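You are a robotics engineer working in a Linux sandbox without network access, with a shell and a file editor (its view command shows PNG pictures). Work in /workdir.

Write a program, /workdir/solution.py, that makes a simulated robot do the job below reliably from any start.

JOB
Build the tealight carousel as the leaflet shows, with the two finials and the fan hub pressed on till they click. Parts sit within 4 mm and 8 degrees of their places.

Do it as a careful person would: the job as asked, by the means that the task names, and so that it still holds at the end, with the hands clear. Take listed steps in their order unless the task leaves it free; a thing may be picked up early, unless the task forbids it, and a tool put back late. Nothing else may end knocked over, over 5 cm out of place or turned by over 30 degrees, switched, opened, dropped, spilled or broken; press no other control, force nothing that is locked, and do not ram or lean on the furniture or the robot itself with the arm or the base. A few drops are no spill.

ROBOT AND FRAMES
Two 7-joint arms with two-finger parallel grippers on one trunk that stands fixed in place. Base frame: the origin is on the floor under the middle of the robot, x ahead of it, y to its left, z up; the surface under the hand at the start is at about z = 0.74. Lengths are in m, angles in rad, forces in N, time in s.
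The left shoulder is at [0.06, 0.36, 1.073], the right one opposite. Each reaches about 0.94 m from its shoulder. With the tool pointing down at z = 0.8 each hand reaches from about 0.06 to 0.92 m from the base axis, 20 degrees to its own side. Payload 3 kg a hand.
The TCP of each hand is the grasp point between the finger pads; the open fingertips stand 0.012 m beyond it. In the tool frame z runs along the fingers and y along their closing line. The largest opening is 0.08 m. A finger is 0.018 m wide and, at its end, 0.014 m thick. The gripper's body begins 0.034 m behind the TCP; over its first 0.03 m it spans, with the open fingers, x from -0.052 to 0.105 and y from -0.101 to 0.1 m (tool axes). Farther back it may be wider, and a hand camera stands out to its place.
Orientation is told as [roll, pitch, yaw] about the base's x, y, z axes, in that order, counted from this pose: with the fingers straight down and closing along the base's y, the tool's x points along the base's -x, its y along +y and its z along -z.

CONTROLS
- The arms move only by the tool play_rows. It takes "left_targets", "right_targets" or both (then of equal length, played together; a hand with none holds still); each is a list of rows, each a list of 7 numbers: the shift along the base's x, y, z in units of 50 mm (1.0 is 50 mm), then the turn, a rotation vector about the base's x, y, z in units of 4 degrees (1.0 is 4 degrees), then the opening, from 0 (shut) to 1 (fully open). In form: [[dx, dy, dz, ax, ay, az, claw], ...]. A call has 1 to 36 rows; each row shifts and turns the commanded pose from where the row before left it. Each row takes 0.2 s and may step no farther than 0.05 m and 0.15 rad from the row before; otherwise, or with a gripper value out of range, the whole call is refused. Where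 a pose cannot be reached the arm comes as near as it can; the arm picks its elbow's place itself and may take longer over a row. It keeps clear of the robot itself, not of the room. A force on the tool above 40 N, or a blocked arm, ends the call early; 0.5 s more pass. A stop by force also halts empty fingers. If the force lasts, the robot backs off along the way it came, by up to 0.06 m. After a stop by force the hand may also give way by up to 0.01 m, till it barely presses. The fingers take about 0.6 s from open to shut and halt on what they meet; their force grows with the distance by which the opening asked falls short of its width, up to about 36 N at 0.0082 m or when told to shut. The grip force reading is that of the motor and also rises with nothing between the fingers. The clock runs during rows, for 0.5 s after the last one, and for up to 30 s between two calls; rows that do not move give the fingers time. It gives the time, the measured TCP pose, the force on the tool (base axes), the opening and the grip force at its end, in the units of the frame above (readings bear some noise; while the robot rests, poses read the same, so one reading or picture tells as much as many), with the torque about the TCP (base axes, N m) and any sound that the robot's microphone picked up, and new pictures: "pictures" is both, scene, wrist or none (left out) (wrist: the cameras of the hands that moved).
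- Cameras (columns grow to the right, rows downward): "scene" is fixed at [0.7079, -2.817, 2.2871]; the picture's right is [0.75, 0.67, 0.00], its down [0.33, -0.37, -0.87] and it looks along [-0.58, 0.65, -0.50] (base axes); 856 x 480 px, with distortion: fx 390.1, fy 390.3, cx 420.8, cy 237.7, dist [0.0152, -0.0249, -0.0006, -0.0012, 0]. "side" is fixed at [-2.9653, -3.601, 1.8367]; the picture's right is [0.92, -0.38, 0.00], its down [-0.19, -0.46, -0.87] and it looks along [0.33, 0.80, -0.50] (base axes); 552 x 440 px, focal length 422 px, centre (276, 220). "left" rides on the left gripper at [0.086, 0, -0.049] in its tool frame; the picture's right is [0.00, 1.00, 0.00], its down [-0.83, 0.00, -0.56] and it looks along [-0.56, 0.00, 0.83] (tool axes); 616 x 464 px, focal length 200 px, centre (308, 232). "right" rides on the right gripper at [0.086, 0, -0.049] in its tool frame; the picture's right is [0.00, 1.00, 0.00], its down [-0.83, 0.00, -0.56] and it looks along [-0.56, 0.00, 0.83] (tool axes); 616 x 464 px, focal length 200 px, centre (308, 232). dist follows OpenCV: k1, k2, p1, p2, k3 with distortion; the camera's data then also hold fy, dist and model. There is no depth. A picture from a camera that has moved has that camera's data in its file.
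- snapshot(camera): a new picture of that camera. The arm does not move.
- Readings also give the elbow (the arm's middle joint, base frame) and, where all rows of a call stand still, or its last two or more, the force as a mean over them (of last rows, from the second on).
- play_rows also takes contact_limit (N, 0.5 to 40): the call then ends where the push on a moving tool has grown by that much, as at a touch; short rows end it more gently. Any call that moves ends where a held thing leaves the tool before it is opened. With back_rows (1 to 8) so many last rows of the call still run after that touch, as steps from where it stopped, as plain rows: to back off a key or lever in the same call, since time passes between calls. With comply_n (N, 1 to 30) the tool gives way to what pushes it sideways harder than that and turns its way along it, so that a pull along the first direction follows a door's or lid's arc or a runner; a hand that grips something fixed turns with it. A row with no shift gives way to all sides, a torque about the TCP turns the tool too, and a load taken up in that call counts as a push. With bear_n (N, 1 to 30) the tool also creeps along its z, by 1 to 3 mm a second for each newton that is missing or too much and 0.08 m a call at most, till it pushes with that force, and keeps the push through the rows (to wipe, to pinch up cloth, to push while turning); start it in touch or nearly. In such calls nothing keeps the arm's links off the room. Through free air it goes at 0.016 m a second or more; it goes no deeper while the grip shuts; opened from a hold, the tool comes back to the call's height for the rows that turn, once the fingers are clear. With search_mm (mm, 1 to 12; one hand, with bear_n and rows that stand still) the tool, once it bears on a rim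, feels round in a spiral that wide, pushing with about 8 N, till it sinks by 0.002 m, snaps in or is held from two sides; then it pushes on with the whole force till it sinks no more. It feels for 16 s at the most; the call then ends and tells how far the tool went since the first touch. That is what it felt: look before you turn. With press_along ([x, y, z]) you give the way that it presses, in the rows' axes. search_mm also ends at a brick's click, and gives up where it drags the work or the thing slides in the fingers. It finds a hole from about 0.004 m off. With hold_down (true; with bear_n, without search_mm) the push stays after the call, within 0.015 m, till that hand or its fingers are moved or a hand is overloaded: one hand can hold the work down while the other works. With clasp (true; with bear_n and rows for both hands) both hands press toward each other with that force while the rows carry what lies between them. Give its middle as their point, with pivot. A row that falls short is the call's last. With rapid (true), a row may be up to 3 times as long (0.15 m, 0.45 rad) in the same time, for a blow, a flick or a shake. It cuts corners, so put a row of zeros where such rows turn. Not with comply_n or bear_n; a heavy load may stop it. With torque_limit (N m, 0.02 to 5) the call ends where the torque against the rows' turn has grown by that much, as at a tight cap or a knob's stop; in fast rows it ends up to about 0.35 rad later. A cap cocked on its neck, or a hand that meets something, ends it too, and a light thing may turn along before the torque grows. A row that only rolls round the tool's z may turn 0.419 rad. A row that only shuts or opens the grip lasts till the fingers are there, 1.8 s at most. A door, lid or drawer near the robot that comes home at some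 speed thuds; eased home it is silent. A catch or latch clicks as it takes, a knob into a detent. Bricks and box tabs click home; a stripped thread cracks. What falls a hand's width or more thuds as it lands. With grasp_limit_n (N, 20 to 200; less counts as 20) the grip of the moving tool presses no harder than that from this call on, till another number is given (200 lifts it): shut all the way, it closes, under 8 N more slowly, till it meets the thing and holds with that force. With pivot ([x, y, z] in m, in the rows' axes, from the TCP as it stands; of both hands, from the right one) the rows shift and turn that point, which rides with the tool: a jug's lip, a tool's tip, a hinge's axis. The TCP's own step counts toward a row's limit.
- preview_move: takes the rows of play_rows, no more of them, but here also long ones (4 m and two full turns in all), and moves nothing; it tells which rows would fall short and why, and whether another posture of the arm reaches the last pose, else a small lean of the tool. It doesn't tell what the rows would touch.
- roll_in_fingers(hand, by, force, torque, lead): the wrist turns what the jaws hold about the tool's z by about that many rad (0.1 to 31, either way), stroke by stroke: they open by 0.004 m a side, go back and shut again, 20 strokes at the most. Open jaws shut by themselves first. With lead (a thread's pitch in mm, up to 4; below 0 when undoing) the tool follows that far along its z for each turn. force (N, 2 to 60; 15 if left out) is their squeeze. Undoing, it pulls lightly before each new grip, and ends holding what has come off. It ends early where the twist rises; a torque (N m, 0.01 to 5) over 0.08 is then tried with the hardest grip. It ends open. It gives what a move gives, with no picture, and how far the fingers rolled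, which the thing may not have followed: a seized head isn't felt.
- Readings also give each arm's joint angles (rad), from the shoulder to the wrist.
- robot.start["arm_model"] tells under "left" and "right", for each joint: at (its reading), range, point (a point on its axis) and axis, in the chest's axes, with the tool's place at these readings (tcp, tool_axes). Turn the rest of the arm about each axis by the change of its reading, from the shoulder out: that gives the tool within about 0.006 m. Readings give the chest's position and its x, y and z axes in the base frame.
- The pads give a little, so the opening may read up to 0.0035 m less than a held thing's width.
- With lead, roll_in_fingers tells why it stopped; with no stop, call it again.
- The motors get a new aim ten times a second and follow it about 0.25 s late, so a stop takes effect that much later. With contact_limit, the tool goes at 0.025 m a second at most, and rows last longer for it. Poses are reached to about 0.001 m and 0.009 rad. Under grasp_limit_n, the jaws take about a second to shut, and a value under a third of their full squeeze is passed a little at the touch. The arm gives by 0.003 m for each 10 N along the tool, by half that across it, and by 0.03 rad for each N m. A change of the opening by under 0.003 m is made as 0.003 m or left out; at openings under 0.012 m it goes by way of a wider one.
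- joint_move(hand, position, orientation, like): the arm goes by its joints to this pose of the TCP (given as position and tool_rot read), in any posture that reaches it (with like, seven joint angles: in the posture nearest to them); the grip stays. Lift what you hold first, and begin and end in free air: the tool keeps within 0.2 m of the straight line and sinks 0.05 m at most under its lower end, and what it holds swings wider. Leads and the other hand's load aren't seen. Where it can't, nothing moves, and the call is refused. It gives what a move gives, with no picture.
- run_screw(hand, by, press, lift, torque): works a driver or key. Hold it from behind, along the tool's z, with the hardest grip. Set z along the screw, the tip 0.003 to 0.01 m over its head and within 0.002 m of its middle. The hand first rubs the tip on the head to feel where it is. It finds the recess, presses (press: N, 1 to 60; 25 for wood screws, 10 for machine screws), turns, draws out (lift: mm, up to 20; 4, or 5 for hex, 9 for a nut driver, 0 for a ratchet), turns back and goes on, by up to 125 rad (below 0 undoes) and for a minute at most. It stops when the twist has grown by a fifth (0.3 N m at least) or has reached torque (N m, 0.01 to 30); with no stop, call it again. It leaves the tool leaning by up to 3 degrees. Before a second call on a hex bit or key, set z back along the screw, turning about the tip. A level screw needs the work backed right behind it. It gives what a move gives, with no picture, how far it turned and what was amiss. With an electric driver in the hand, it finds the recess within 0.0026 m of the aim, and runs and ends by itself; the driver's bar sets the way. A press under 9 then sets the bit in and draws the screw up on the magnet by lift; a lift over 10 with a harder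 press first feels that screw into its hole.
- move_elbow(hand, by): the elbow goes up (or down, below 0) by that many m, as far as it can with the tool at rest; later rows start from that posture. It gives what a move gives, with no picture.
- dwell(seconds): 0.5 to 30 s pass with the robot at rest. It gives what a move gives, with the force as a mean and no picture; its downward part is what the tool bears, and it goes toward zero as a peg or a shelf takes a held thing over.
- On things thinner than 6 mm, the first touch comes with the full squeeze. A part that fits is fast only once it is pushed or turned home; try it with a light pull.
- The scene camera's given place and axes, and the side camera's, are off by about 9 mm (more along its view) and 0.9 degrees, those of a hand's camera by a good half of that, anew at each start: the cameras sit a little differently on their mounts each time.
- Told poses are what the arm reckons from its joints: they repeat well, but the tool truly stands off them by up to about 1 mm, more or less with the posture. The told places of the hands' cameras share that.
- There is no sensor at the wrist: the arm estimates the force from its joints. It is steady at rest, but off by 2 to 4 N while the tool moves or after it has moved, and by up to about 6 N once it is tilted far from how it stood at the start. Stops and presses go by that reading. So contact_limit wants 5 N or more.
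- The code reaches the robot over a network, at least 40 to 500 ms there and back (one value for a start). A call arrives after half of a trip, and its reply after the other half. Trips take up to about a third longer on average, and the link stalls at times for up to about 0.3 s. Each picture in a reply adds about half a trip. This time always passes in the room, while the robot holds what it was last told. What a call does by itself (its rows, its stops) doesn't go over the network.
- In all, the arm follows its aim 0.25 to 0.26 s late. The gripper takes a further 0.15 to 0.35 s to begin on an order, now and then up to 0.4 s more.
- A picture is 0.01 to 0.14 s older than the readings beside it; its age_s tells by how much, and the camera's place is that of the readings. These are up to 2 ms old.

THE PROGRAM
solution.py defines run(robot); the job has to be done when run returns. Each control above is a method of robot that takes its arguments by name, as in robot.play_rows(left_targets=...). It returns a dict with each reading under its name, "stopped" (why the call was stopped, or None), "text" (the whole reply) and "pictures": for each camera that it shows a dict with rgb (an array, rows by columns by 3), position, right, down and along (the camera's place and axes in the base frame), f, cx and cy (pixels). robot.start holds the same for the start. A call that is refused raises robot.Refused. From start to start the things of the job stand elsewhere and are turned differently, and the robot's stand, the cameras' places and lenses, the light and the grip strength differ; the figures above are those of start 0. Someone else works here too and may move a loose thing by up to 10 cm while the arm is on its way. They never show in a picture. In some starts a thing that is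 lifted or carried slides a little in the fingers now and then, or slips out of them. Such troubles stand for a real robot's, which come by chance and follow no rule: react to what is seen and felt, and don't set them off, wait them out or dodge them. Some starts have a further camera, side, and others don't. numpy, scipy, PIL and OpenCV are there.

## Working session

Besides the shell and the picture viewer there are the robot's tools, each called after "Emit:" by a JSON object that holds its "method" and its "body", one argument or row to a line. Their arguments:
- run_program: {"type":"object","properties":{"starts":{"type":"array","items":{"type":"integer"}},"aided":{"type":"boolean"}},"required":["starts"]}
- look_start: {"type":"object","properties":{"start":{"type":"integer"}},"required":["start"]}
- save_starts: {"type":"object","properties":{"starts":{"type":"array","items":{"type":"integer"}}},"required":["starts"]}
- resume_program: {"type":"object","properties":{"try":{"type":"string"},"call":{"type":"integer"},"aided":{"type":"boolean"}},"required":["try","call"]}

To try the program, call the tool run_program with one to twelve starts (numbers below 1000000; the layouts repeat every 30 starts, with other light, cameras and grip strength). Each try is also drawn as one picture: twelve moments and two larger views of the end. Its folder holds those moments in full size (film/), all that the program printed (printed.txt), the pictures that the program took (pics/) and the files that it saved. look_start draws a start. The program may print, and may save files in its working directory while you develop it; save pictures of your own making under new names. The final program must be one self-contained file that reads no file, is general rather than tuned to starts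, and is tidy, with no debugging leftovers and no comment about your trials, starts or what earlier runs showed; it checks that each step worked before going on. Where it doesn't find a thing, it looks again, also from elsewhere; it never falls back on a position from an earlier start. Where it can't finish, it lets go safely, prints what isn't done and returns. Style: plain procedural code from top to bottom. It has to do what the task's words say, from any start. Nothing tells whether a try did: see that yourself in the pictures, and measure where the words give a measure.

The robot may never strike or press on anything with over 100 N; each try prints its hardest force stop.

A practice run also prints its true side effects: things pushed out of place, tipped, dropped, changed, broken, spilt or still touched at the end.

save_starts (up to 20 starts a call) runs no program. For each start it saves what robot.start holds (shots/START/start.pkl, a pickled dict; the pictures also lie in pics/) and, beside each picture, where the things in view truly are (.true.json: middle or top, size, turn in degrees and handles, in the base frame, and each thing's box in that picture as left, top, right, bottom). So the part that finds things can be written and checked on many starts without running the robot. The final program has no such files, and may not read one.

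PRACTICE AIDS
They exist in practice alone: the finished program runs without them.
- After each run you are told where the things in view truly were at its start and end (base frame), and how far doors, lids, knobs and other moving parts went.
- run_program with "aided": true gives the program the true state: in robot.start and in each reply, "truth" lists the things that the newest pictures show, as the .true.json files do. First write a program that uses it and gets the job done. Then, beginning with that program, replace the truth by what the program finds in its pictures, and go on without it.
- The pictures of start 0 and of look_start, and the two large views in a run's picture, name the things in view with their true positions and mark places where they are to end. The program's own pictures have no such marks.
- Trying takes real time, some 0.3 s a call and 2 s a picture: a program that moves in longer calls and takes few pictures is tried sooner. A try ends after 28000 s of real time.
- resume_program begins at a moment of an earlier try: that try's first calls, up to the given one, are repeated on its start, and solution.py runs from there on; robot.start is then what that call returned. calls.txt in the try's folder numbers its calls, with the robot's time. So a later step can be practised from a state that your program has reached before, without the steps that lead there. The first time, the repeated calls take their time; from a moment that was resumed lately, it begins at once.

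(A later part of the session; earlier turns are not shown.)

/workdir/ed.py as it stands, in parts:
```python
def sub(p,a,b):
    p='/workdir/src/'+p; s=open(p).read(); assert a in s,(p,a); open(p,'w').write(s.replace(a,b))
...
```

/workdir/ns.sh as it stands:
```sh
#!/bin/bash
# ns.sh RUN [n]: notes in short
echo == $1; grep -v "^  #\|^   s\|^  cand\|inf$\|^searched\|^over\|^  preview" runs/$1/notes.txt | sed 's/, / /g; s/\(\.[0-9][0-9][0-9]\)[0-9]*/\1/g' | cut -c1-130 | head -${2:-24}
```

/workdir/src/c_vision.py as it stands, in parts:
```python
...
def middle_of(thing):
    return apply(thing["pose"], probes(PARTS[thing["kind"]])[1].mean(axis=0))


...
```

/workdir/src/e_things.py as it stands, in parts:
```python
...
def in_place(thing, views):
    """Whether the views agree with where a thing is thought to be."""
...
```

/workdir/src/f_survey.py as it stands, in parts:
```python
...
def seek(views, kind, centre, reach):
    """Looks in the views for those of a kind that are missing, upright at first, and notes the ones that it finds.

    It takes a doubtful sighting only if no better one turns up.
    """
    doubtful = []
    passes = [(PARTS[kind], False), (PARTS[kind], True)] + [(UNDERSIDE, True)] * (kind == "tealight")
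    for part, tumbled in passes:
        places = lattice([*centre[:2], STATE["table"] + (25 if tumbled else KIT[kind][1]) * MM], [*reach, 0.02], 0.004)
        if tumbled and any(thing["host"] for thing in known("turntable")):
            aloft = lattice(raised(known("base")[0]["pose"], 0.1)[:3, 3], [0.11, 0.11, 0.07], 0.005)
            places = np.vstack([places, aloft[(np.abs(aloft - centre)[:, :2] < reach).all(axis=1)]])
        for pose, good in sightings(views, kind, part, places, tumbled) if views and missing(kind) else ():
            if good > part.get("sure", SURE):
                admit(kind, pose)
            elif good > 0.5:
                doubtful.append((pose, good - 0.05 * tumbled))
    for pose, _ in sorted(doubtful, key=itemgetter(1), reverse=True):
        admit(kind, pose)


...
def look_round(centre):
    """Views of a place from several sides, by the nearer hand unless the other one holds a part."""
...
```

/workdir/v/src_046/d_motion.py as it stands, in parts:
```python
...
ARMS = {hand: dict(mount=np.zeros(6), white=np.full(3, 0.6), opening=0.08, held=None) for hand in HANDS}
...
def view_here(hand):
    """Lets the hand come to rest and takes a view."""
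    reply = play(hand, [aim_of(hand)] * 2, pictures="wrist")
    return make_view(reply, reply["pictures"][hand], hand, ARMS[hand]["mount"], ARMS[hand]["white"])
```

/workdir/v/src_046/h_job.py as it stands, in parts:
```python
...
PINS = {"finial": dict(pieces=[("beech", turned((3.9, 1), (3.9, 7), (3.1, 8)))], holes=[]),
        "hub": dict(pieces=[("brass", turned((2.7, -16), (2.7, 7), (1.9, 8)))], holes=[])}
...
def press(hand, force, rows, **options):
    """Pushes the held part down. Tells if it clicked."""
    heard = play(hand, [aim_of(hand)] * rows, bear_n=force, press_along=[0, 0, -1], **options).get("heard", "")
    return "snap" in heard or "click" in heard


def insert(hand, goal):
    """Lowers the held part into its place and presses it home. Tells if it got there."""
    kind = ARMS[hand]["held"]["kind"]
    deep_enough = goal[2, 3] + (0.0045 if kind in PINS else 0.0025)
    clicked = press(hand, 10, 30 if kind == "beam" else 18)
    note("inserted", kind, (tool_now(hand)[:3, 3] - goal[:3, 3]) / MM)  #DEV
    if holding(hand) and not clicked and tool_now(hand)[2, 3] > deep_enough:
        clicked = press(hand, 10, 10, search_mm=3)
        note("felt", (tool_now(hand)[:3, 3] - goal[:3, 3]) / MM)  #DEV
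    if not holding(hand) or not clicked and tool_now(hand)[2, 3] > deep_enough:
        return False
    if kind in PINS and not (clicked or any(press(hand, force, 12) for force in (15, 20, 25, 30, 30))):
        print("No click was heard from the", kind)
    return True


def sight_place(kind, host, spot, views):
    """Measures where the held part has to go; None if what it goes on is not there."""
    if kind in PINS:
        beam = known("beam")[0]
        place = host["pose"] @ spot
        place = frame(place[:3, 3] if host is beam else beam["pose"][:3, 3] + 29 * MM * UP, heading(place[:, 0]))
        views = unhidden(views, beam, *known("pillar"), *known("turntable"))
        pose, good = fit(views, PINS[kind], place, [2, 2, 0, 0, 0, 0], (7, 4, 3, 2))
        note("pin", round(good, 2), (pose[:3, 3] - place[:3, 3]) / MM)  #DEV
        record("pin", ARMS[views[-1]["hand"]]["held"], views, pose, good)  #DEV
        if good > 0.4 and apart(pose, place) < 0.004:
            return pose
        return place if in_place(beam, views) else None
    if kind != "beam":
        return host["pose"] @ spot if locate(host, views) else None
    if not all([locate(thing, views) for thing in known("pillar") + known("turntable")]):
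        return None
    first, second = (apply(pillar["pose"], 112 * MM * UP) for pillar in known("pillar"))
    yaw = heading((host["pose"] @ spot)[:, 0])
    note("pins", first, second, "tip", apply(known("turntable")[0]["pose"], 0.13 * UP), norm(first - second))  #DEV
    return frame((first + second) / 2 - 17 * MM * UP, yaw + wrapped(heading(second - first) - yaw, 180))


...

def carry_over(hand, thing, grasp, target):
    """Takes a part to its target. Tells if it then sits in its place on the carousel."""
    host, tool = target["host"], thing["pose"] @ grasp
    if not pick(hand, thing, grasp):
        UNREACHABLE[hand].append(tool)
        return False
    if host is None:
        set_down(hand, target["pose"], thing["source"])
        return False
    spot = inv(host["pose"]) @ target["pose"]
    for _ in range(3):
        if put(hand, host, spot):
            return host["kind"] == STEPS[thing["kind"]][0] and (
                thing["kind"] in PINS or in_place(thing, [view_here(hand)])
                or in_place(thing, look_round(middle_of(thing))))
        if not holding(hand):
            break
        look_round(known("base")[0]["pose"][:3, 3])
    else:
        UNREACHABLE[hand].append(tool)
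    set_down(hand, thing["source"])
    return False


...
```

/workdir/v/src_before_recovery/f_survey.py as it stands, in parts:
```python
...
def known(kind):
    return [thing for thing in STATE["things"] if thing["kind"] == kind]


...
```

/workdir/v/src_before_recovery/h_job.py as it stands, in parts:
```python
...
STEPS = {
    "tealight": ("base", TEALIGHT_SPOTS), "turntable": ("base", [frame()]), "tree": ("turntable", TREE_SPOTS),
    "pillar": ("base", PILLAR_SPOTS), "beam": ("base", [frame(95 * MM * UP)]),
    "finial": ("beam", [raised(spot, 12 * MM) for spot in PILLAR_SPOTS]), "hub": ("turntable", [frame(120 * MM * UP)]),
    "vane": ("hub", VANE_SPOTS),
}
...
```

View /workdir/v/r.png

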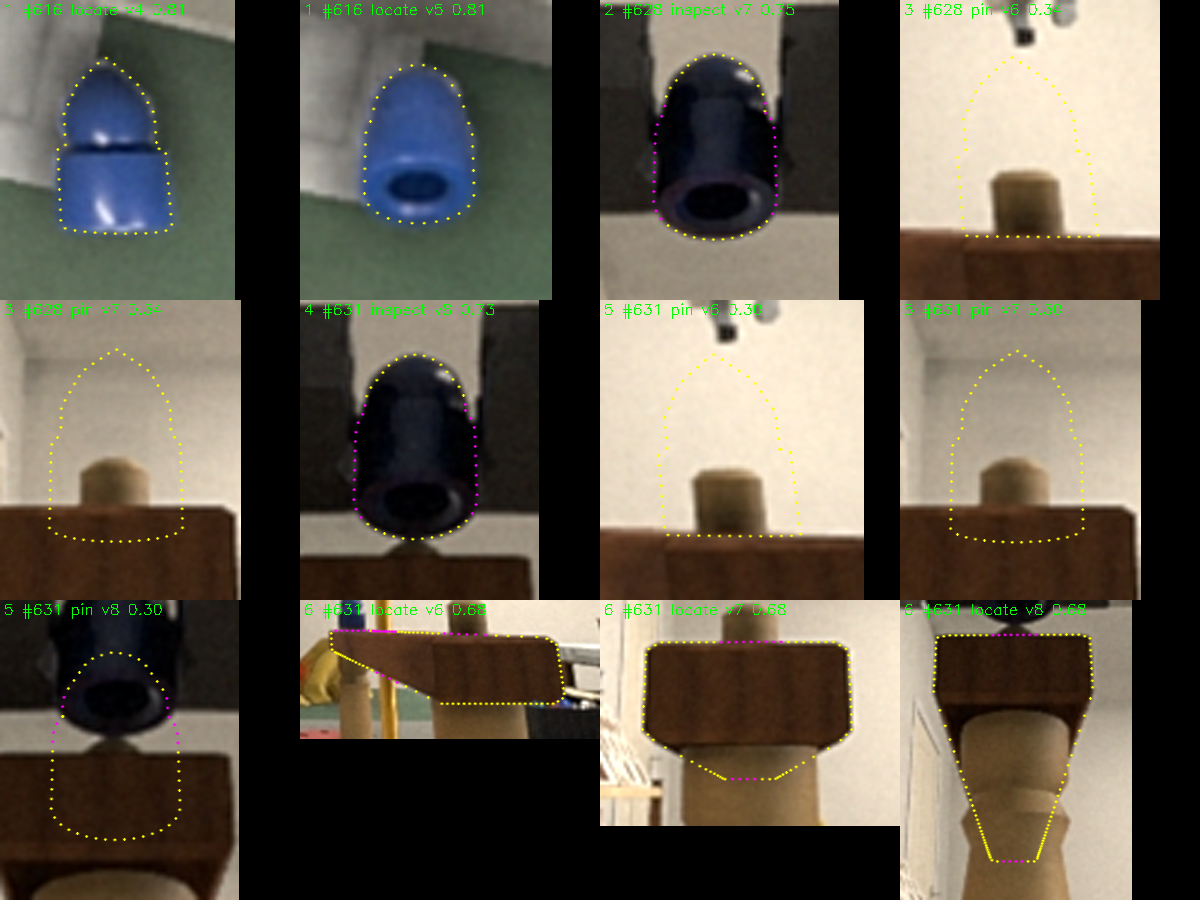

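```bash
cd /workdir; cat > /tmp/e.py <<'EOF'
import sys; sys.path.insert(0,'/workdir')
from ed import *
sub('h_job.py','''    """Lowers the held part into its place and presses it home. Tells if it got there."""
    kind = ARMS[hand]["held"]["kind"]
    deep_enough = goal[2, 3] + (0.0045 if kind in PINS else 0.0025)
''','''    """Lowers the held part into its place, presses it home and notes if it clicked. Tells if it went in."""
    thing = ARMS[hand]["held"]
    kind = thing["kind"]
    deep_enough = goal[2, 3] + (0.0055 if kind in PINS else 0.0025)
''')
sub('h_job.py','''    if kind in PINS and not (clicked or any(press(hand, force, 12) for force in (15, 20, 25, 30, 30))):
        print("No click was heard from the", kind)
    return True
''','''    if kind in PINS:
        thing["clicked"] = clicked or any(press(hand, force, 12) for force in (15, 20, 25, 30, 30))
    return True
''')
sub('h_job.py','''            return host["kind"] == STEPS[thing["kind"]][0] and (
                thing["kind"] in PINS or in_place(thing, [view_here(hand)])
                or in_place(thing, look_round(middle_of(thing))))
''','''            return is_home(hand, thing)
''')
sub('h_job.py','''def carry_over(hand, thing, grasp, target):''','''def is_home(hand, thing):
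    """Whether a part that the hand has just fitted has clicked or, if it has no click, is seen in its place."""
    if thing["kind"] in PINS:
        return thing["clicked"]
    return thing["host"]["kind"] == STEPS[thing["kind"]][0] and (
        in_place(thing, [view_here(hand)]) or in_place(thing, look_round(middle_of(thing))))


def carry_over(hand, thing, grasp, target):''')
sub('f_survey.py','''        if tumbled and any(thing["host"] for thing in known("turntable")):''','''        if any(thing["host"] for thing in known("turntable")):''')
EOF
python3 /tmp/e.py; S="039_start145:572:finial 039_start153:592:finial 039_start154:526:finial"; ./build.py resume $S x/only1.py; python3 -c "import solution"
```

```text
(no output)
```

Emit:
{"method": "resume_program", "body": {
  "try": "039_start153",
  "call": 595
}}

```text
start 153: the program ran to its end; ended at 1903 s after 348 calls; force stops 1, the hardest at 44 N; side effects: none; picture: runs/049_start153/film.png
truly, at the start (base frame, m): carousel base middle [0.623, -0.007, 0.75], turned -88.0 degrees; carousel turntable middle [0.681, -0.32, 0.817], turned -91.0 degrees; green wooden tree middle [0.565, -0.253, 0.778], turned -91.0 degrees; green wooden tree middle [0.542, -0.405, 0.768], turned -138.0 degrees; green wooden tree middle [0.618, -0.429, 0.768], turned -25.0 degrees; turned pillar middle [0.714, -0.162, 0.808], turned -91.0 degrees; turned pillar middle [0.713, -0.218, 0.808], turned -91.0 degrees; cross beam middle [0.588, 0.233, 0.772], turned 0.0 degrees; fan vane middle [0.468, 0.329, 0.775], turned 90.0 degrees; fan vane middle [0.516, 0.329, 0.775], turned 90.0 degrees; fan vane middle [0.564, 0.329, 0.775], turned 90.0 degrees; fan vane middle [0.612, 0.329, 0.775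], turned 90.0 degrees; fan vane middle [0.66, 0.329, 0.775], turned 90.0 degrees; fan vane middle [0.708, 0.329, 0.775], turned 90.0 degrees; cream tealight middle [0.44, 0.16, 0.766], turned 93.0 degrees; cream tealight middle [0.447, 0.231, 0.766], turned 49.0 degrees
truly, at the end (base frame, m): carousel base middle [0.484, -0.049, 0.75], turned -65.0 degrees; carousel turntable middle [0.485, -0.052, 0.821], turned -67.0 degrees; green wooden tree middle [0.508, -0.075, 0.795], turned -160.0 degrees; green wooden tree middle [0.456, -0.063, 0.795], turned -46.0 degrees; green wooden tree middle [0.485, -0.025, 0.798], turned 39.0 degrees; turned pillar middle [0.451, 0.025, 0.811], turned 15.0 degrees; turned pillar middle [0.515, -0.126, 0.816], turned -50.0 degrees; cross beam middle [0.486, -0.055, 0.874], turned -71.0 degrees; fan vane middle [0.464, 0.328, 0.775], turned 90.0 degrees; fan vane middle [0.512, 0.328, 0.775], turned 90.0 degrees; fan vane middle [0.56, 0.328, 0.775], turned 90.0 degrees; fan vane middle [0.608, 0.327, 0.775], turned 90.0 degrees; fan vane middle [0.656, 0.327, 0.775], turned 90.0 degrees; fan vane middle [0.704, 0.327, 0.775], turned 90.0 degrees; cream tealight middle [0.411, -0.03, 0.761], turned 118.0 degrees; cream tealight middle [0.452, -0.116, 0.761], turned 46.0 degrees
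Not done: finial, hub, vane
```

```bash
cd /workdir; R=$(ls runs | tail -1); ./ns.sh $R 30; grep -c snap runs/$R/notes.txt; grep "cand" runs/$R/notes.txt | tail -4 | cut -c1-130
```

```text
== 049_start153
CHECKPOINT 605 finial real 13
choose finial roll 0 4.88 left [0.43 -0.233 0.757 14.843 14.793 0.0] [0.607 0.108 0.875 -88.785 -75.0 -0.0] tilt 0
locate finial 2 0.84 [0.5 -0.2 1.5 -1.1 6.4 -1.7] [0.422 -0.235 0.749] tilt 96.2
inspect finial 0.82 [1.7 -0.1 -0.8 0.0 8.2 -0.0]
pin 0.37 [-0.199 -0.435 0.0]
inspect finial 0.52 [-1.6 -0.3 -2.6 0.0 15.0 -0.0]
pin 0.35 [-0.271 -0.656 0.0]
locate beam 3 0.5 [0.5 0.5 -0.1 0.0 0.0 -0.0] [0.609 0.019 0.855] tilt 0.0
inserted finial [3.618 7.006 13.936]
felt [3.618 4.106 13.836]
SAY unfold left at call 655 [-1.51 -1.17 1.73 1.73 1.19 1.36 0.99]
inspect finial 0.82 [7.2 0.3 -4.7 -0.0 27.8 0.0]
pin 0.0 [-1.088 -1.316 0.0]
locate beam 1 0.32 [0.4 0.9 -0.9 0.0 0.0 -0.0] [0.609 0.020 0.854] tilt 0.0
SAY unfold left at call 664 [1.31 1.73 -1.23 2.1 -2.85 2.41 -1.72]
  refused joint_move it found no way there; nothing moved
SAY unfold left at call 667 [1.36 1.61 -1.55 2.23 -2.87 2.4 -1.4]
  refused joint_move it found no way there; nothing moved
SAY unfold left at call 670 [1.36 1.62 -1.55 2.23 -2.87 2.4 -1.4]
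  refused joint_move it found no way there; nothing moved
SAY unfold left at call 673 [1.36 1.62 -1.55 2.23 -2.87 2.4 -1.4]
  refused joint_move it found no way there; nothing moved
locate base 4 0.03 [-0.5 -0.4 0.2 0.0 0.0 -0.0] [0.608 0.018 0.760] tilt 0.0
support base 0.59 [-125.926 -68.415 0.0 0.0 0.0 -0.258]
inspect finial 0.97 [6.3 -0.1 1.0 0.1 20.9 0.0]
SAY setback finial at call 698 
CHECKPOINT 714 finial real 149
choose finial roll 0 2.4 right [0.434 -0.232 0.757 0.0 0.0 0.0] [0.482 0.031 0.882 90.957 0.0 0.0] tilt 0
locate finial 2 0.65 [-0.7 -0.6 0.5 0.0 0.0 0.0] [0.432 -0.232 0.742] tilt 0.0
inspect finial 0.76 [-5.7 0.1 4.2 -0.1 -22.4 -0.0]
0
  cand finial False [102.0063, 298.7995, 10.2338] 0 score 0.81 good 0.56 low 20.1 True
  cand finial False [101.8052, 299.0486, 9.922] 0 score 0.80 good 0.63 low 19.8 True
  cand finial False [102.2018, 298.6624, 11.4367] 0 score 0.56 good 0.55 low 21.3 True
  cand finial True [103.1388, 296.3459, 4.8553] 92 score 0.75 good 0.89 low 17.7 True
```

```bash
cd /workdir && ls && wc -l src/*
```

```text
__pycache__
ba.py
build.py
cal0_left_cam.pkl
cal0_left_mix.pkl
cal0_left_tool.pkl
cal0_right_cam.pkl
cal0_right_mix.pkl
cal0_right_tool.pkl
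cs.py
dev.py
ds.py
ed.py
geo.py
lib0.py
m1.py
m2.py
mont.py
nf.py
notes.txt
ns.sh
nv.py
pics
rc.py
rs.py
runs
rv.py
rz.py
shape.py
shots
slips.py
solution.py
src
start0
sv.py
t1.py
t10.py
t11.py
t12.py
t13.py
t14.py
t15.py
t16.py
t17.py
t18.py
t19.py
t2.py
t20.py
t21.py
t22.py
t23.py
t24.py
t25.py
t26.py
t27.py
t28.py
t29.py
t3.py
t30.py
t31.py
t32.py
t33.py
t34.py
t35.py
t36.py
t37.py
t38.py
t39.py
t4.py
t5.py
t6.py
t7.py
t8.py
t9.py
truth.py
v
vw.py
x
   99 src/a_geometry.py
   95 src/b_parts.py
  360 src/c_vision.py
   79 src/d_motion.py
  191 src/e_room.py
  137 src/e_things.py
  232 src/f_survey.py
  163 src/g_grasp.py
  306 src/h_job.py
 1662 total
```

```bash
cd /workdir && cat src/g_grasp.py
```

```text
# ---------------------------------------------------------------- choosing a grasp

# Where the pads may take each part (the best point first), its width there and how far it goes into its place (mm).
GRIPS = {
    "tealight": (block([0], [0], (12, 9, 6, 3)), 38, 7), "turntable": (block([0], [0], (113, 85, 60)), 5.4, 14),
    "tree": (block([0], [0], [12.5]), 23, 8), "pillar": (block([0], [0], (86, 50)), 17.5, 14),
    "beam": (block((0, 35, -35, 65, -65), [0], [7]), 24, 37), "finial": (block([0], [0], [5.5]), 15, 8),
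    "hub": (block([0], [0], [18]), 58, 8), "vane": (block([14], [0], [5.5]), 10, 10),
}
LEANS = [0] + [side * lean for lean in (8, 15, 22, 30, 38, 46, 55, 65) for side in (1, -1)]
# Where the hand can't take a part squarely, it may take it with so much roll.
ROLLS = [0, 11, -11, 24, -24]
# The tilts at which a part may be set down to be taken anew: it then stands, or falls upright or onto its rim.
RELEASES = {"tealight": (0, 15, 30, 45, 90, 105), "hub": (0, 30, 60, 86, 98), "finial": (0, 15), "tree": (0,)}
UNREACHABLE = {hand: [] for hand in HANDS}


def opening_for(kind):
    return round((GRIPS[kind][1] + 12) * MM, 3)


def entry_of(kind):
    return GRIPS[kind][2] * MM


def grasps(kind, tumbled, roll):
    """Tool poses in a part's frame, each with its cost; more of them for a part that has fallen over."""
    period, points = PARTS[kind]["period"] or 15, GRIPS[kind][0]
    spins = range(0, period, 180 if period >= 180 else 15)
    leans = range(-180, 180, 5) if tumbled else LEANS
    return [(abs(lean) / (100 if tumbled else 25) + (depth * MM + norm(point - points[0])) / 0.02,
             frame(point, spin, roll=roll) @ frame(pitch=lean) @ FINGERS_DOWN @ frame([0, 0, -depth * MM]))
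            for point, spin, lean, depth in product(points, spins, leans, (3.5, 6.5, 9.5))]


def spare_places(thing, slants):
    """Clear spots on the base and the trays for a part at these tilts."""
    kind, now = thing["kind"], tilt(thing["pose"])
    corners = np.vstack([each for _, each in PARTS[kind]["pieces"]])
    middle = (corners.min(axis=0) + corners.max(axis=0)) / 2
    room = solid([turned(*((norm(corners - middle, axis=1).max() / MM + 15, z) for z in (4, 60)))])
    spots = [known("base")[0]["pose"][:3, 3]] + [
        spot for tray in known("tray") + known("rack")
        for spot in apply(tray["pose"], block(range(-108, 109, 54), range(-88, 89, 88), [0]))]
    spots = [spot for spot in spots if gap(room, frame(spot), others(thing)) > 0.001]
    places = []
    for slant, pose in product(slants, alike(kind, thing["pose"])[::1 if PARTS[kind]["period"] else 24]):
        righted = nudged(pose, np.r_[-pose[:3, 3], (now - slant) * toward(heading(pose[:3, 2]) - 90)])
        for each in (frame(yaw=yaw) @ righted for yaw in range(0, 360, 20)):
            foot = np.r_[apply(each, middle)[:2], apply(each, corners)[:, 2].min()]
            places += [dict(cost=slant / 45, pose=shifted(each, spot - foot), host=None) for spot in spots]
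    return places


def righting_places(thing):
    """Where a part that has fallen over can be left more upright. A tree rights itself in a pillar's wide hole."""
    kind, now, base = thing["kind"], tilt(thing["pose"]), known("base")[0]
    places = spare_places(thing, [slant for slant in RELEASES.get(kind, ()) if slant < now - 10])
    if kind == "tree" and now > 30:
        for spot, yaw, slant in product(PILLAR_SPOTS, range(0, 360, 15), range(-18, 19, 9)):
            leaning = frame((abs(slant) / 8 - 5) * MM * UP, yaw, slant) @ frame(5 * MM * UP)
            places.append(dict(cost=abs(slant) / 30, pose=base["pose"] @ spot @ leaning, host=base))
    return places


def strains(hand, tools):
    """How awkward each of these tool poses is for the arm."""
    lean, turn, (length, bend) = 180 - tilt(tools), twist(hand, tools), stretch(hand, tools)
    barred = (lean > 75) | (turn > 157) | (bend < BENT_BACK) | (length > STRETCHED)
    barred |= np.minimum(length, stretch(hand, raised(tools, 0.035))[0]) < FOLDED
    barred |= norm(tools[:, :2, 3] - SHOULDERS[hand][:2] * [1, -1], axis=1) < 0.36
    barred |= (tools[:, 2, :3] @ np.vstack(PALM[:-1]).T).min(axis=1) + tools[:, 2, 3] < STATE["table"] + 0.005
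    for pose in UNREACHABLE[hand]:
        barred |= (norm(tools[:, :, 3] - pose[:, 3], axis=1) < 0.01) & (norm(tools - pose, axis=(1, 2)) < 0.3)
    cost = (turn / 180) ** 2 + (lean / 60) ** 2 + 8 * np.abs(length - np.clip(length, 0.25, 0.57))
    return np.where(barred, np.inf, cost + np.maximum(10 - bend, 0) / 20)


def crowding(tool, opening, things):
    """How tight the open hand's way straight down to a pose is."""
    total = 0
    for lift in (0, 0.008, 0.025, 0.05, 0.09):
        for shape, least in ((fingers(opening), 1.4 * MM), (solid_of("palm"), 5 * MM)):
            room = gap(shape, raised(tool, lift), things)
            if room < least:
                return np.inf
            total += 0.4 * least * (1 / room - 1 / FAR)
    return total


def easiest(tools, costs, bound, opening, things):
    """Which of the tool poses is the cheapest with its crowding added, if any is under the bound, and its cost."""
    best = None
    for index in np.argsort(costs):
        if costs[index] + 0.5 >= bound:
            break
        cost = costs[index] + crowding(tools[index], opening, things)
        if cost < bound:
            best, bound = index, cost
    return best, bound


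def choose(thing, sources, targets, roll):
    """The best way to get a thing from one of these poses to one of the targets: hand, pose, grasp and target."""
    if not (sources and targets):
        return None
    kind, options = thing["kind"], []
    sources, places = np.array(sources), np.array([target["pose"] for target in targets])
    for cost, grasp in grasps(kind, tilt(thing["pose"]) > 10, roll):
        for hand in HANDS:
            taking = strains(hand, sources @ grasp) + cost + 0.1 * (hand != STATE["hand"])
            if taking.min() < np.inf:
                giving = strains(hand, places @ grasp) + [target["cost"] for target in targets]
                options.append((taking.min() + giving.min(), hand, grasp, taking, giving))
    best, bound = None, np.inf
    for least, hand, grasp, taking, giving in sorted(options, key=itemgetter(0)):
        if least + 1.0 >= bound:
            break
        source, first = easiest(sources @ grasp, taking, bound - giving.min(), opening_for(kind), STATE["things"])
        if source is not None:
            target, second = easiest(places @ grasp, giving, bound - first, opening_for(kind), others(thing))
            if target is not None:
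                best, bound = (hand, sources[source], grasp, targets[target]), first + second
    note("choose", kind, "roll", roll, round(bound, 2), *(best and (best[0], coordinates(best[0], best[1] @ best[2]).round(3), coordinates(best[0], best[3]["pose"] @ best[2]).round(3), "tilt", round(tilt(best[3]["pose"]))) or ()))  #DEV
    return best


def destinations(thing):
    """Yields where a part may go: to its place, else more upright, else as it lies to where either can be done."""
    homes = free_places(thing["kind"])
    yield homes
    upright = righting_places(thing)
    yield upright
    stages = [place["pose"] for place in spare_places(thing, [tilt(thing["pose"])])]
    for _ in range(4):
        choice = choose(thing, stages, homes + [dict(place, cost=place["cost"] + 1) for place in upright], 0)
        if choice is None:
            break
        yield [dict(cost=0, pose=pose, host=None) for pose in alike(thing["kind"], choice[1])]
        stages = [pose for pose in stages if apart(pose, choice[1]) > 0.1]


def plan(thing, targets, roll):
    """A choice of hand, grasp and target that the robot says it can reach."""
    for _ in range(16):
        choice = choose(thing, alike(thing["kind"], thing["pose"]), targets, roll)
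        if choice is None:
            break
        hand, source, grasp, target = choice
        make_room(hand)
        raise_elbow(hand)
        poses = [aim_of(hand)]
        for tool in (source @ grasp, target["pose"] @ grasp):
            poses += way(hand, poses[-1], tool, tool[2, 3] + 0.1)
            if not feasible(hand, poses):
                if not unfold(hand):
                    UNREACHABLE[hand].append(tool)
                break
        else:
            return choice
    return None
```

```bash
cd /workdir && cat src/h_job.py
```

```text
# ---------------------------------------------------------------- building

# The pins that stand out of the beam and take the parts that click, in those parts' frames.
PINS = {"finial": dict(pieces=[("beech", turned((3.9, 1), (3.9, 7), (3.1, 8)))], holes=[]),
        "hub": dict(pieces=[("brass", turned((2.7, -16), (2.7, 7), (1.9, 8)))], holes=[])}
# The beam and the vanes hide their places, which are therefore looked at from both sides.
SIDE_LOOKS = {"beam": [0.045, -0.045], "vane": [0.075, -0.075]}
SETBACKS = 15


def holding(hand):
    held = ARMS[hand]["held"]
    return held is not None and abs(STATE["reply"][hand + "_width"] + 0.001 - held["width"]) < 0.003


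def inspect(hand, view):
    """Measures how the held part lies in the fingers, where it may slide, swing or come square. Tells if it could."""
    held, tool = ARMS[hand]["held"], view["tool"]
    plumb = tool @ frame(pitch=np.degrees(np.arctan2(-tool[2, 0], -tool[2, 2])))
    skew = np.degrees(held["hold"][1, 2] * np.cross([0, 1, 0], held["hold"][:3, 2]))
    holds = [held["hold"]] + [nudged(np.eye(4), np.r_[0, 0, 0, skew]) @ held["hold"]] * int(norm(skew) > 4)
    starts = [plumb @ frame(slide * MM * UP, pitch=swing) @ inv(plumb) @ tool @ hold
              for hold in holds for slide in (0, 7, 14, -7, -14) for swing in (0, 11, -11, 22, -22)]
    pose, good = best_fit([view], bare(PARTS[held["kind"]]), starts, [0.3, 1, 4, max(norm(skew) / 3, 1), 8, 1], plumb)
    note("inspect", held["kind"], round(good, 2), (step_between(held["hold"], inv(tool) @ pose) / [MM, MM, MM, 1, 1, 1]).round(1))  #DEV
    record("inspect", held, [view], pose, good)  #DEV
    if good > 0.3:
        held.update(hold=inv(tool) @ pose, pose=pose)
    return good > 0.3 and holding(hand)


def let_go(hand):
    """Opens the fingers and takes them up and off the part."""
    held = ARMS[hand]["held"]
    held["pose"] = tool_now(hand) @ held["hold"]
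    grip(hand, max(opening_for(held["kind"]), min(STATE["reply"][hand + "_width"] + 0.01, 0.08)))
    ARMS[hand]["held"] = None
    move(hand, raised(aim_of(hand), 0.035), stride=0.006)


def reach_for(hand, thing, grasp):
    """Looks at a part from close by and lowers the fingers to this pose on it. Tells if they got there."""
    tool = thing["pose"] @ grasp
    views = look_from(hand, tool @ frame([-0.07, 0.02, -0.06])) + look_from(hand, raised(tool, 0.04))
    if not views or not locate(thing, views):
        return False
    tool = thing["pose"] @ grasp
    if not travel(hand, raised(tool, 0.03)) or move(hand, tool, stride=0.005, contact_limit=7)["stopped"]:
        note("pick blocked")  #DEV
        move(hand, raised(aim_of(hand), 0.04), stride=0.01)
        return False
    return True


def pick(hand, thing, grasp):
    """Takes a part out of where it lies. Tells if it is in the hand."""
    kind = thing["kind"]
    ARMS[hand]["opening"] = opening_for(kind)
    if not reach_for(hand, thing, grasp):
        return False
    hold = inv(grasp)
    hold[[0, 2], 3] = (inv(tool_now(hand)) @ thing["pose"])[[0, 2], 3]
    thing.update(hold=hold, width=round(GRIPS[kind][1] * MM, 3), source=thing["pose"])
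    ARMS[hand]["held"] = thing
    grip(hand, 0)
    if holding(hand):
        move(hand, raised(aim_of(hand), min(entry_of(kind), 0.014) + 0.008), stride=0.004)
    if not holding(hand):
        let_go(hand)
    return holding(hand)


def press(hand, force, rows, **options):
    """Pushes the held part down. Tells if it clicked."""
    heard = play(hand, [aim_of(hand)] * rows, bear_n=force, press_along=[0, 0, -1], **options).get("heard", "")
    return "snap" in heard or "click" in heard


def insert(hand, goal):
    """Lowers the held part into its place, presses it home and notes if it clicked. Tells if it went in."""
    thing = ARMS[hand]["held"]
    kind = thing["kind"]
    deep_enough = goal[2, 3] + (0.0055 if kind in PINS else 0.0025)
    clicked = press(hand, 10, 30 if kind == "beam" else 18)
    note("inserted", kind, (tool_now(hand)[:3, 3] - goal[:3, 3]) / MM)  #DEV
    if holding(hand) and not clicked and tool_now(hand)[2, 3] > deep_enough:
        clicked = press(hand, 10, 10, search_mm=3)
        note("felt", (tool_now(hand)[:3, 3] - goal[:3, 3]) / MM)  #DEV
    if not holding(hand) or not clicked and tool_now(hand)[2, 3] > deep_enough:
        return False
    if kind in PINS:
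        thing["clicked"] = clicked or any(press(hand, force, 12) for force in (15, 20, 25, 30, 30))
    return True


def sight_place(kind, host, spot, views):
    """Measures where the held part has to go; None if what it goes on is not there."""
    if kind in PINS:
        beam = known("beam")[0]
        place = host["pose"] @ spot
        place = frame(place[:3, 3] if host is beam else beam["pose"][:3, 3] + 29 * MM * UP, heading(place[:, 0]))
        views = unhidden(views, beam, *known("pillar"), *known("turntable"))
        pose, good = fit(views, PINS[kind], place, [2, 2, 0, 0, 0, 0], (7, 4, 3, 2))
        note("pin", round(good, 2), (pose[:3, 3] - place[:3, 3]) / MM)  #DEV
        record("pin", ARMS[views[-1]["hand"]]["held"], views, pose, good)  #DEV
        if good > 0.4 and apart(pose, place) < 0.004:
            return pose
        return place if in_place(beam, views) else None
    if kind != "beam":
        return host["pose"] @ spot if locate(host, views) else None
    if not all([locate(thing, views) for thing in known("pillar") + known("turntable")]):
        return None
    first, second = (apply(pillar["pose"], 112 * MM * UP) for pillar in known("pillar"))
    yaw = heading((host["pose"] @ spot)[:, 0])
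    note("pins", first, second, "tip", apply(known("turntable")[0]["pose"], 0.13 * UP), norm(first - second))  #DEV
    return frame((first + second) / 2 - 17 * MM * UP, yaw + wrapped(heading(second - first) - yaw, 180))


def put(hand, host, spot):
    """Fits the held part at a spot on its host and lets go of it. Tells if it went in."""
    thing, place, views = ARMS[hand]["held"], host["pose"] @ spot, []
    kind, entry = thing["kind"], entry_of(thing["kind"])
    for aside in SIDE_LOOKS.get(kind, [0.04]):
        if holding(hand):
            views += look_from(hand, raised(place, entry) @ inv(thing["hold"]) @ frame([-0.04, aside, -0.035]))
    for above in (0.03, 0.007):
        if not (holding(hand) and travel(hand, raised(place, entry + above) @ inv(thing["hold"]))):
            return False
        views.append(view_here(hand))
        place = sight_place(kind, host, spot, views) if inspect(hand, views[-1]) else None
        if place is None:
            return False
    goal = place @ inv(thing["hold"])
    if kind == "beam":
        tip = apply(known("turntable")[0]["pose"], 0.13 * UP)
        move(hand, shifted(goal, np.r_[(tip - place[:3, 3])[:2], entry + 0.003]), stride=0.01, still=1)
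        move(hand, raised(goal, 0.022), stride=0.003, contact_limit=8)
    else:
        move(hand, raised(goal, entry + 0.003), stride=0.01, still=1)
    note("over", (step_between(goal, tool_now(hand)) / [MM, MM, MM, 1, 1, 1]).round(1))  #DEV
    if not (holding(hand) and insert(hand, goal)):
        move(hand, raised(aim_of(hand), entry + 0.015), stride=0.004)
        return False
    let_go(hand)
    thing.update(host=host, pose=host["pose"] @ spot if kind in ("beam", "pillar") else place)
    return True


def set_down(hand, *places):
    """Lowers the held part till it touches, at the first of these places that the hand gets to, and lets go of it."""
    held = ARMS[hand]["held"]
    for place in places:
        if holding(hand) and travel(hand, raised(place, 0.03) @ inv(held["hold"])):
            inspect(hand, view_here(hand))
            break
    if holding(hand):
        down = (place @ inv(held["hold"]))[2, 3] - aim_of(hand)[2, 3] - 0.002
        move(hand, raised(aim_of(hand), down), stride=0.004, contact_limit=6)
    let_go(hand)


def is_home(hand, thing):
    """Whether a part that the hand has just fitted has clicked or, if it has no click, is seen in its place."""
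    if thing["kind"] in PINS:
        return thing["clicked"]
    return thing["host"]["kind"] == STEPS[thing["kind"]][0] and (
        in_place(thing, [view_here(hand)]) or in_place(thing, look_round(middle_of(thing))))


def carry_over(hand, thing, grasp, target):
    """Takes a part to its target. Tells if it then sits in its place on the carousel."""
    host, tool = target["host"], thing["pose"] @ grasp
    if not pick(hand, thing, grasp):
        UNREACHABLE[hand].append(tool)
        return False
    if host is None:
        set_down(hand, target["pose"], thing["source"])
        return False
    spot = inv(host["pose"]) @ target["pose"]
    for _ in range(3):
        if put(hand, host, spot):
            return is_home(hand, thing)
        if not holding(hand):
            break
        look_round(known("base")[0]["pose"][:3, 3])
    else:
        UNREACHABLE[hand].append(tool)
    set_down(hand, thing["source"])
    return False


def ways_out(thing):
    """Yields short, clear slides of a part, no nearer to the table's edge; first those to where it can be grasped."""
    kind, pose, around = thing["kind"], thing["pose"], others(thing)
    steps = [length * toward(angle) for length in (0.02, 0.045) for angle in range(0, 360, 30)]
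    steps = [step for step in steps if (step[0] > -0.001 or pose[0, 3] > 0.47) and all(
        gap(solid_of(kind), shifted(pose, share * step + 0.003 * UP), around) > 0.001 for share in (0.3, 0.6, 1))]
    steps.sort(key=lambda step: abs(pose[0, 3] + step[0] - 0.55) + np.random.uniform(0, 0.015))
    for step in steps:
        thing["pose"] = shifted(pose, step)
        choice = choose(thing, alike(kind, thing["pose"]), free_places(kind) + spare_places(thing, [tilt(pose)]), 0)
        thing["pose"] = pose
        if choice:
            yield step
    yield from steps


def lowest(points):
    return points[points[:, 2] < points[:, 2].min() + 0.001].mean(axis=0)


def plan_drag(thing):
    """A hand, the pose of its shut fingers over a part's top and a slide that they can make, if there is any."""
    top = -lowest(-apply(thing["pose"], solid_of(thing["kind"])["points"]))
    tools = [frame(top + 0.003 * UP, *angles) @ FINGERS_DOWN
             for angles in product(range(0, 360, 15), range(-48, 49, 12), range(-24, 25, 12))]
    tools = np.array([shifted(tool, tool[:3, 3] - lowest(apply(tool, np.vstack(finger_pieces(0))))) for tool in tools])
    for step in ways_out(thing):
        for hand in sorted(HANDS, key=lambda each: norm(top - SHOULDERS[each])):
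            costs = [cost + crowding(shifted(tool, step), 0, others(thing)) if cost < np.inf else cost
                     for tool, cost in zip(tools, strains(hand, tools))]
            best = easiest(tools, costs, np.inf, 0, others(thing))[0]
            if best is not None:
                return hand, tools[best], step
    return None


def drag(thing):
    """Slides or tips a part that no grasp will take, with the shut fingers on its top."""
    choice = plan_drag(thing)
    if choice is None:
        return
    hand, tool, step = choice
    ARMS[hand]["opening"] = 0
    if reach_for(hand, thing, inv(thing["pose"]) @ tool):
        say("drag", thing["kind"], "at call", len(LOG) + OFFSET[0], step.round(3))  #DEV
        press(hand, 6, 8)
        move(hand, shifted(aim_of(hand), 1.15 * step), stride=0.002, bear_n=6, press_along=[0, 0, -1])
        move(hand, raised(aim_of(hand), 0.04), stride=0.01)


def next_move(kind):
    """The part to take next and the plan for it: to its place if possible, else to where it can be taken anew.

    Tealights that stand go before those on their rims and make room for them; of other parts a fallen one goes first.
    """
    loose = sorted((thing for thing in known(kind) if not thing["host"]),
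                   key=lambda thing: tilt(thing["pose"]) // 10, reverse=kind != "tealight")
    for roll, thing in product(ROLLS, loose):
        for targets in destinations(thing):
            choice = plan(thing, targets, roll)
            if choice:
                return thing, choice
    return None, None


def wanting():
    """The kinds of which not all are in their places, in the leaflet's order."""
    return [kind for kind in STEPS if sum(bool(thing["host"]) for thing in known(kind)) < KIT[kind][0]]


def build():
    """Fits part after part in the leaflet's order. After a setback it finds the part anew and goes on from there."""
    if not take_stock():
        return
    for kind in STEPS:
        setbacks = 0
        while kind in wanting():
            if setbacks >= SETBACKS:
                return
            checkpoint(kind)  #DEV
            thing, choice = next_move(kind)
            if choice is None:
                setbacks += SETBACKS // 3
                for poses in UNREACHABLE.values():
                    poses.clear()
                loose = [thing for thing in known(kind) if not thing["host"]]
                for thing in loose[:1]:
                    drag(thing)
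                    STATE["things"] = others(thing)
                search(middle_of((loose + known("base"))[0]), [kind])
                continue
            hand, thing["pose"], grasp, target = choice
            if not carry_over(hand, thing, grasp, target):
                setbacks += 1
                say("setback", kind, "at call", len(LOG) + OFFSET[0], "shunt" if target["host"] is None else "")  #DEV
                STATE["things"] = others(thing)
                search(middle_of(thing), [kind])


def withdraw():
    """Sets down what the hands still hold and takes them clear of the work."""
    for hand in HANDS:
        if ARMS[hand]["held"]:
            set_down(hand, ARMS[hand]["held"]["source"])
        park(hand)


def run(robot):
    STATE.update(robot=robot, reply=robot.start)
    for task in (build, withdraw):
        try:
            task()
        except robot.Refused as refusal:
            print("The robot refused a move:", refusal)
    print("Not done: " + ", ".join(wanting()) if wanting() else "The carousel is built.")
```

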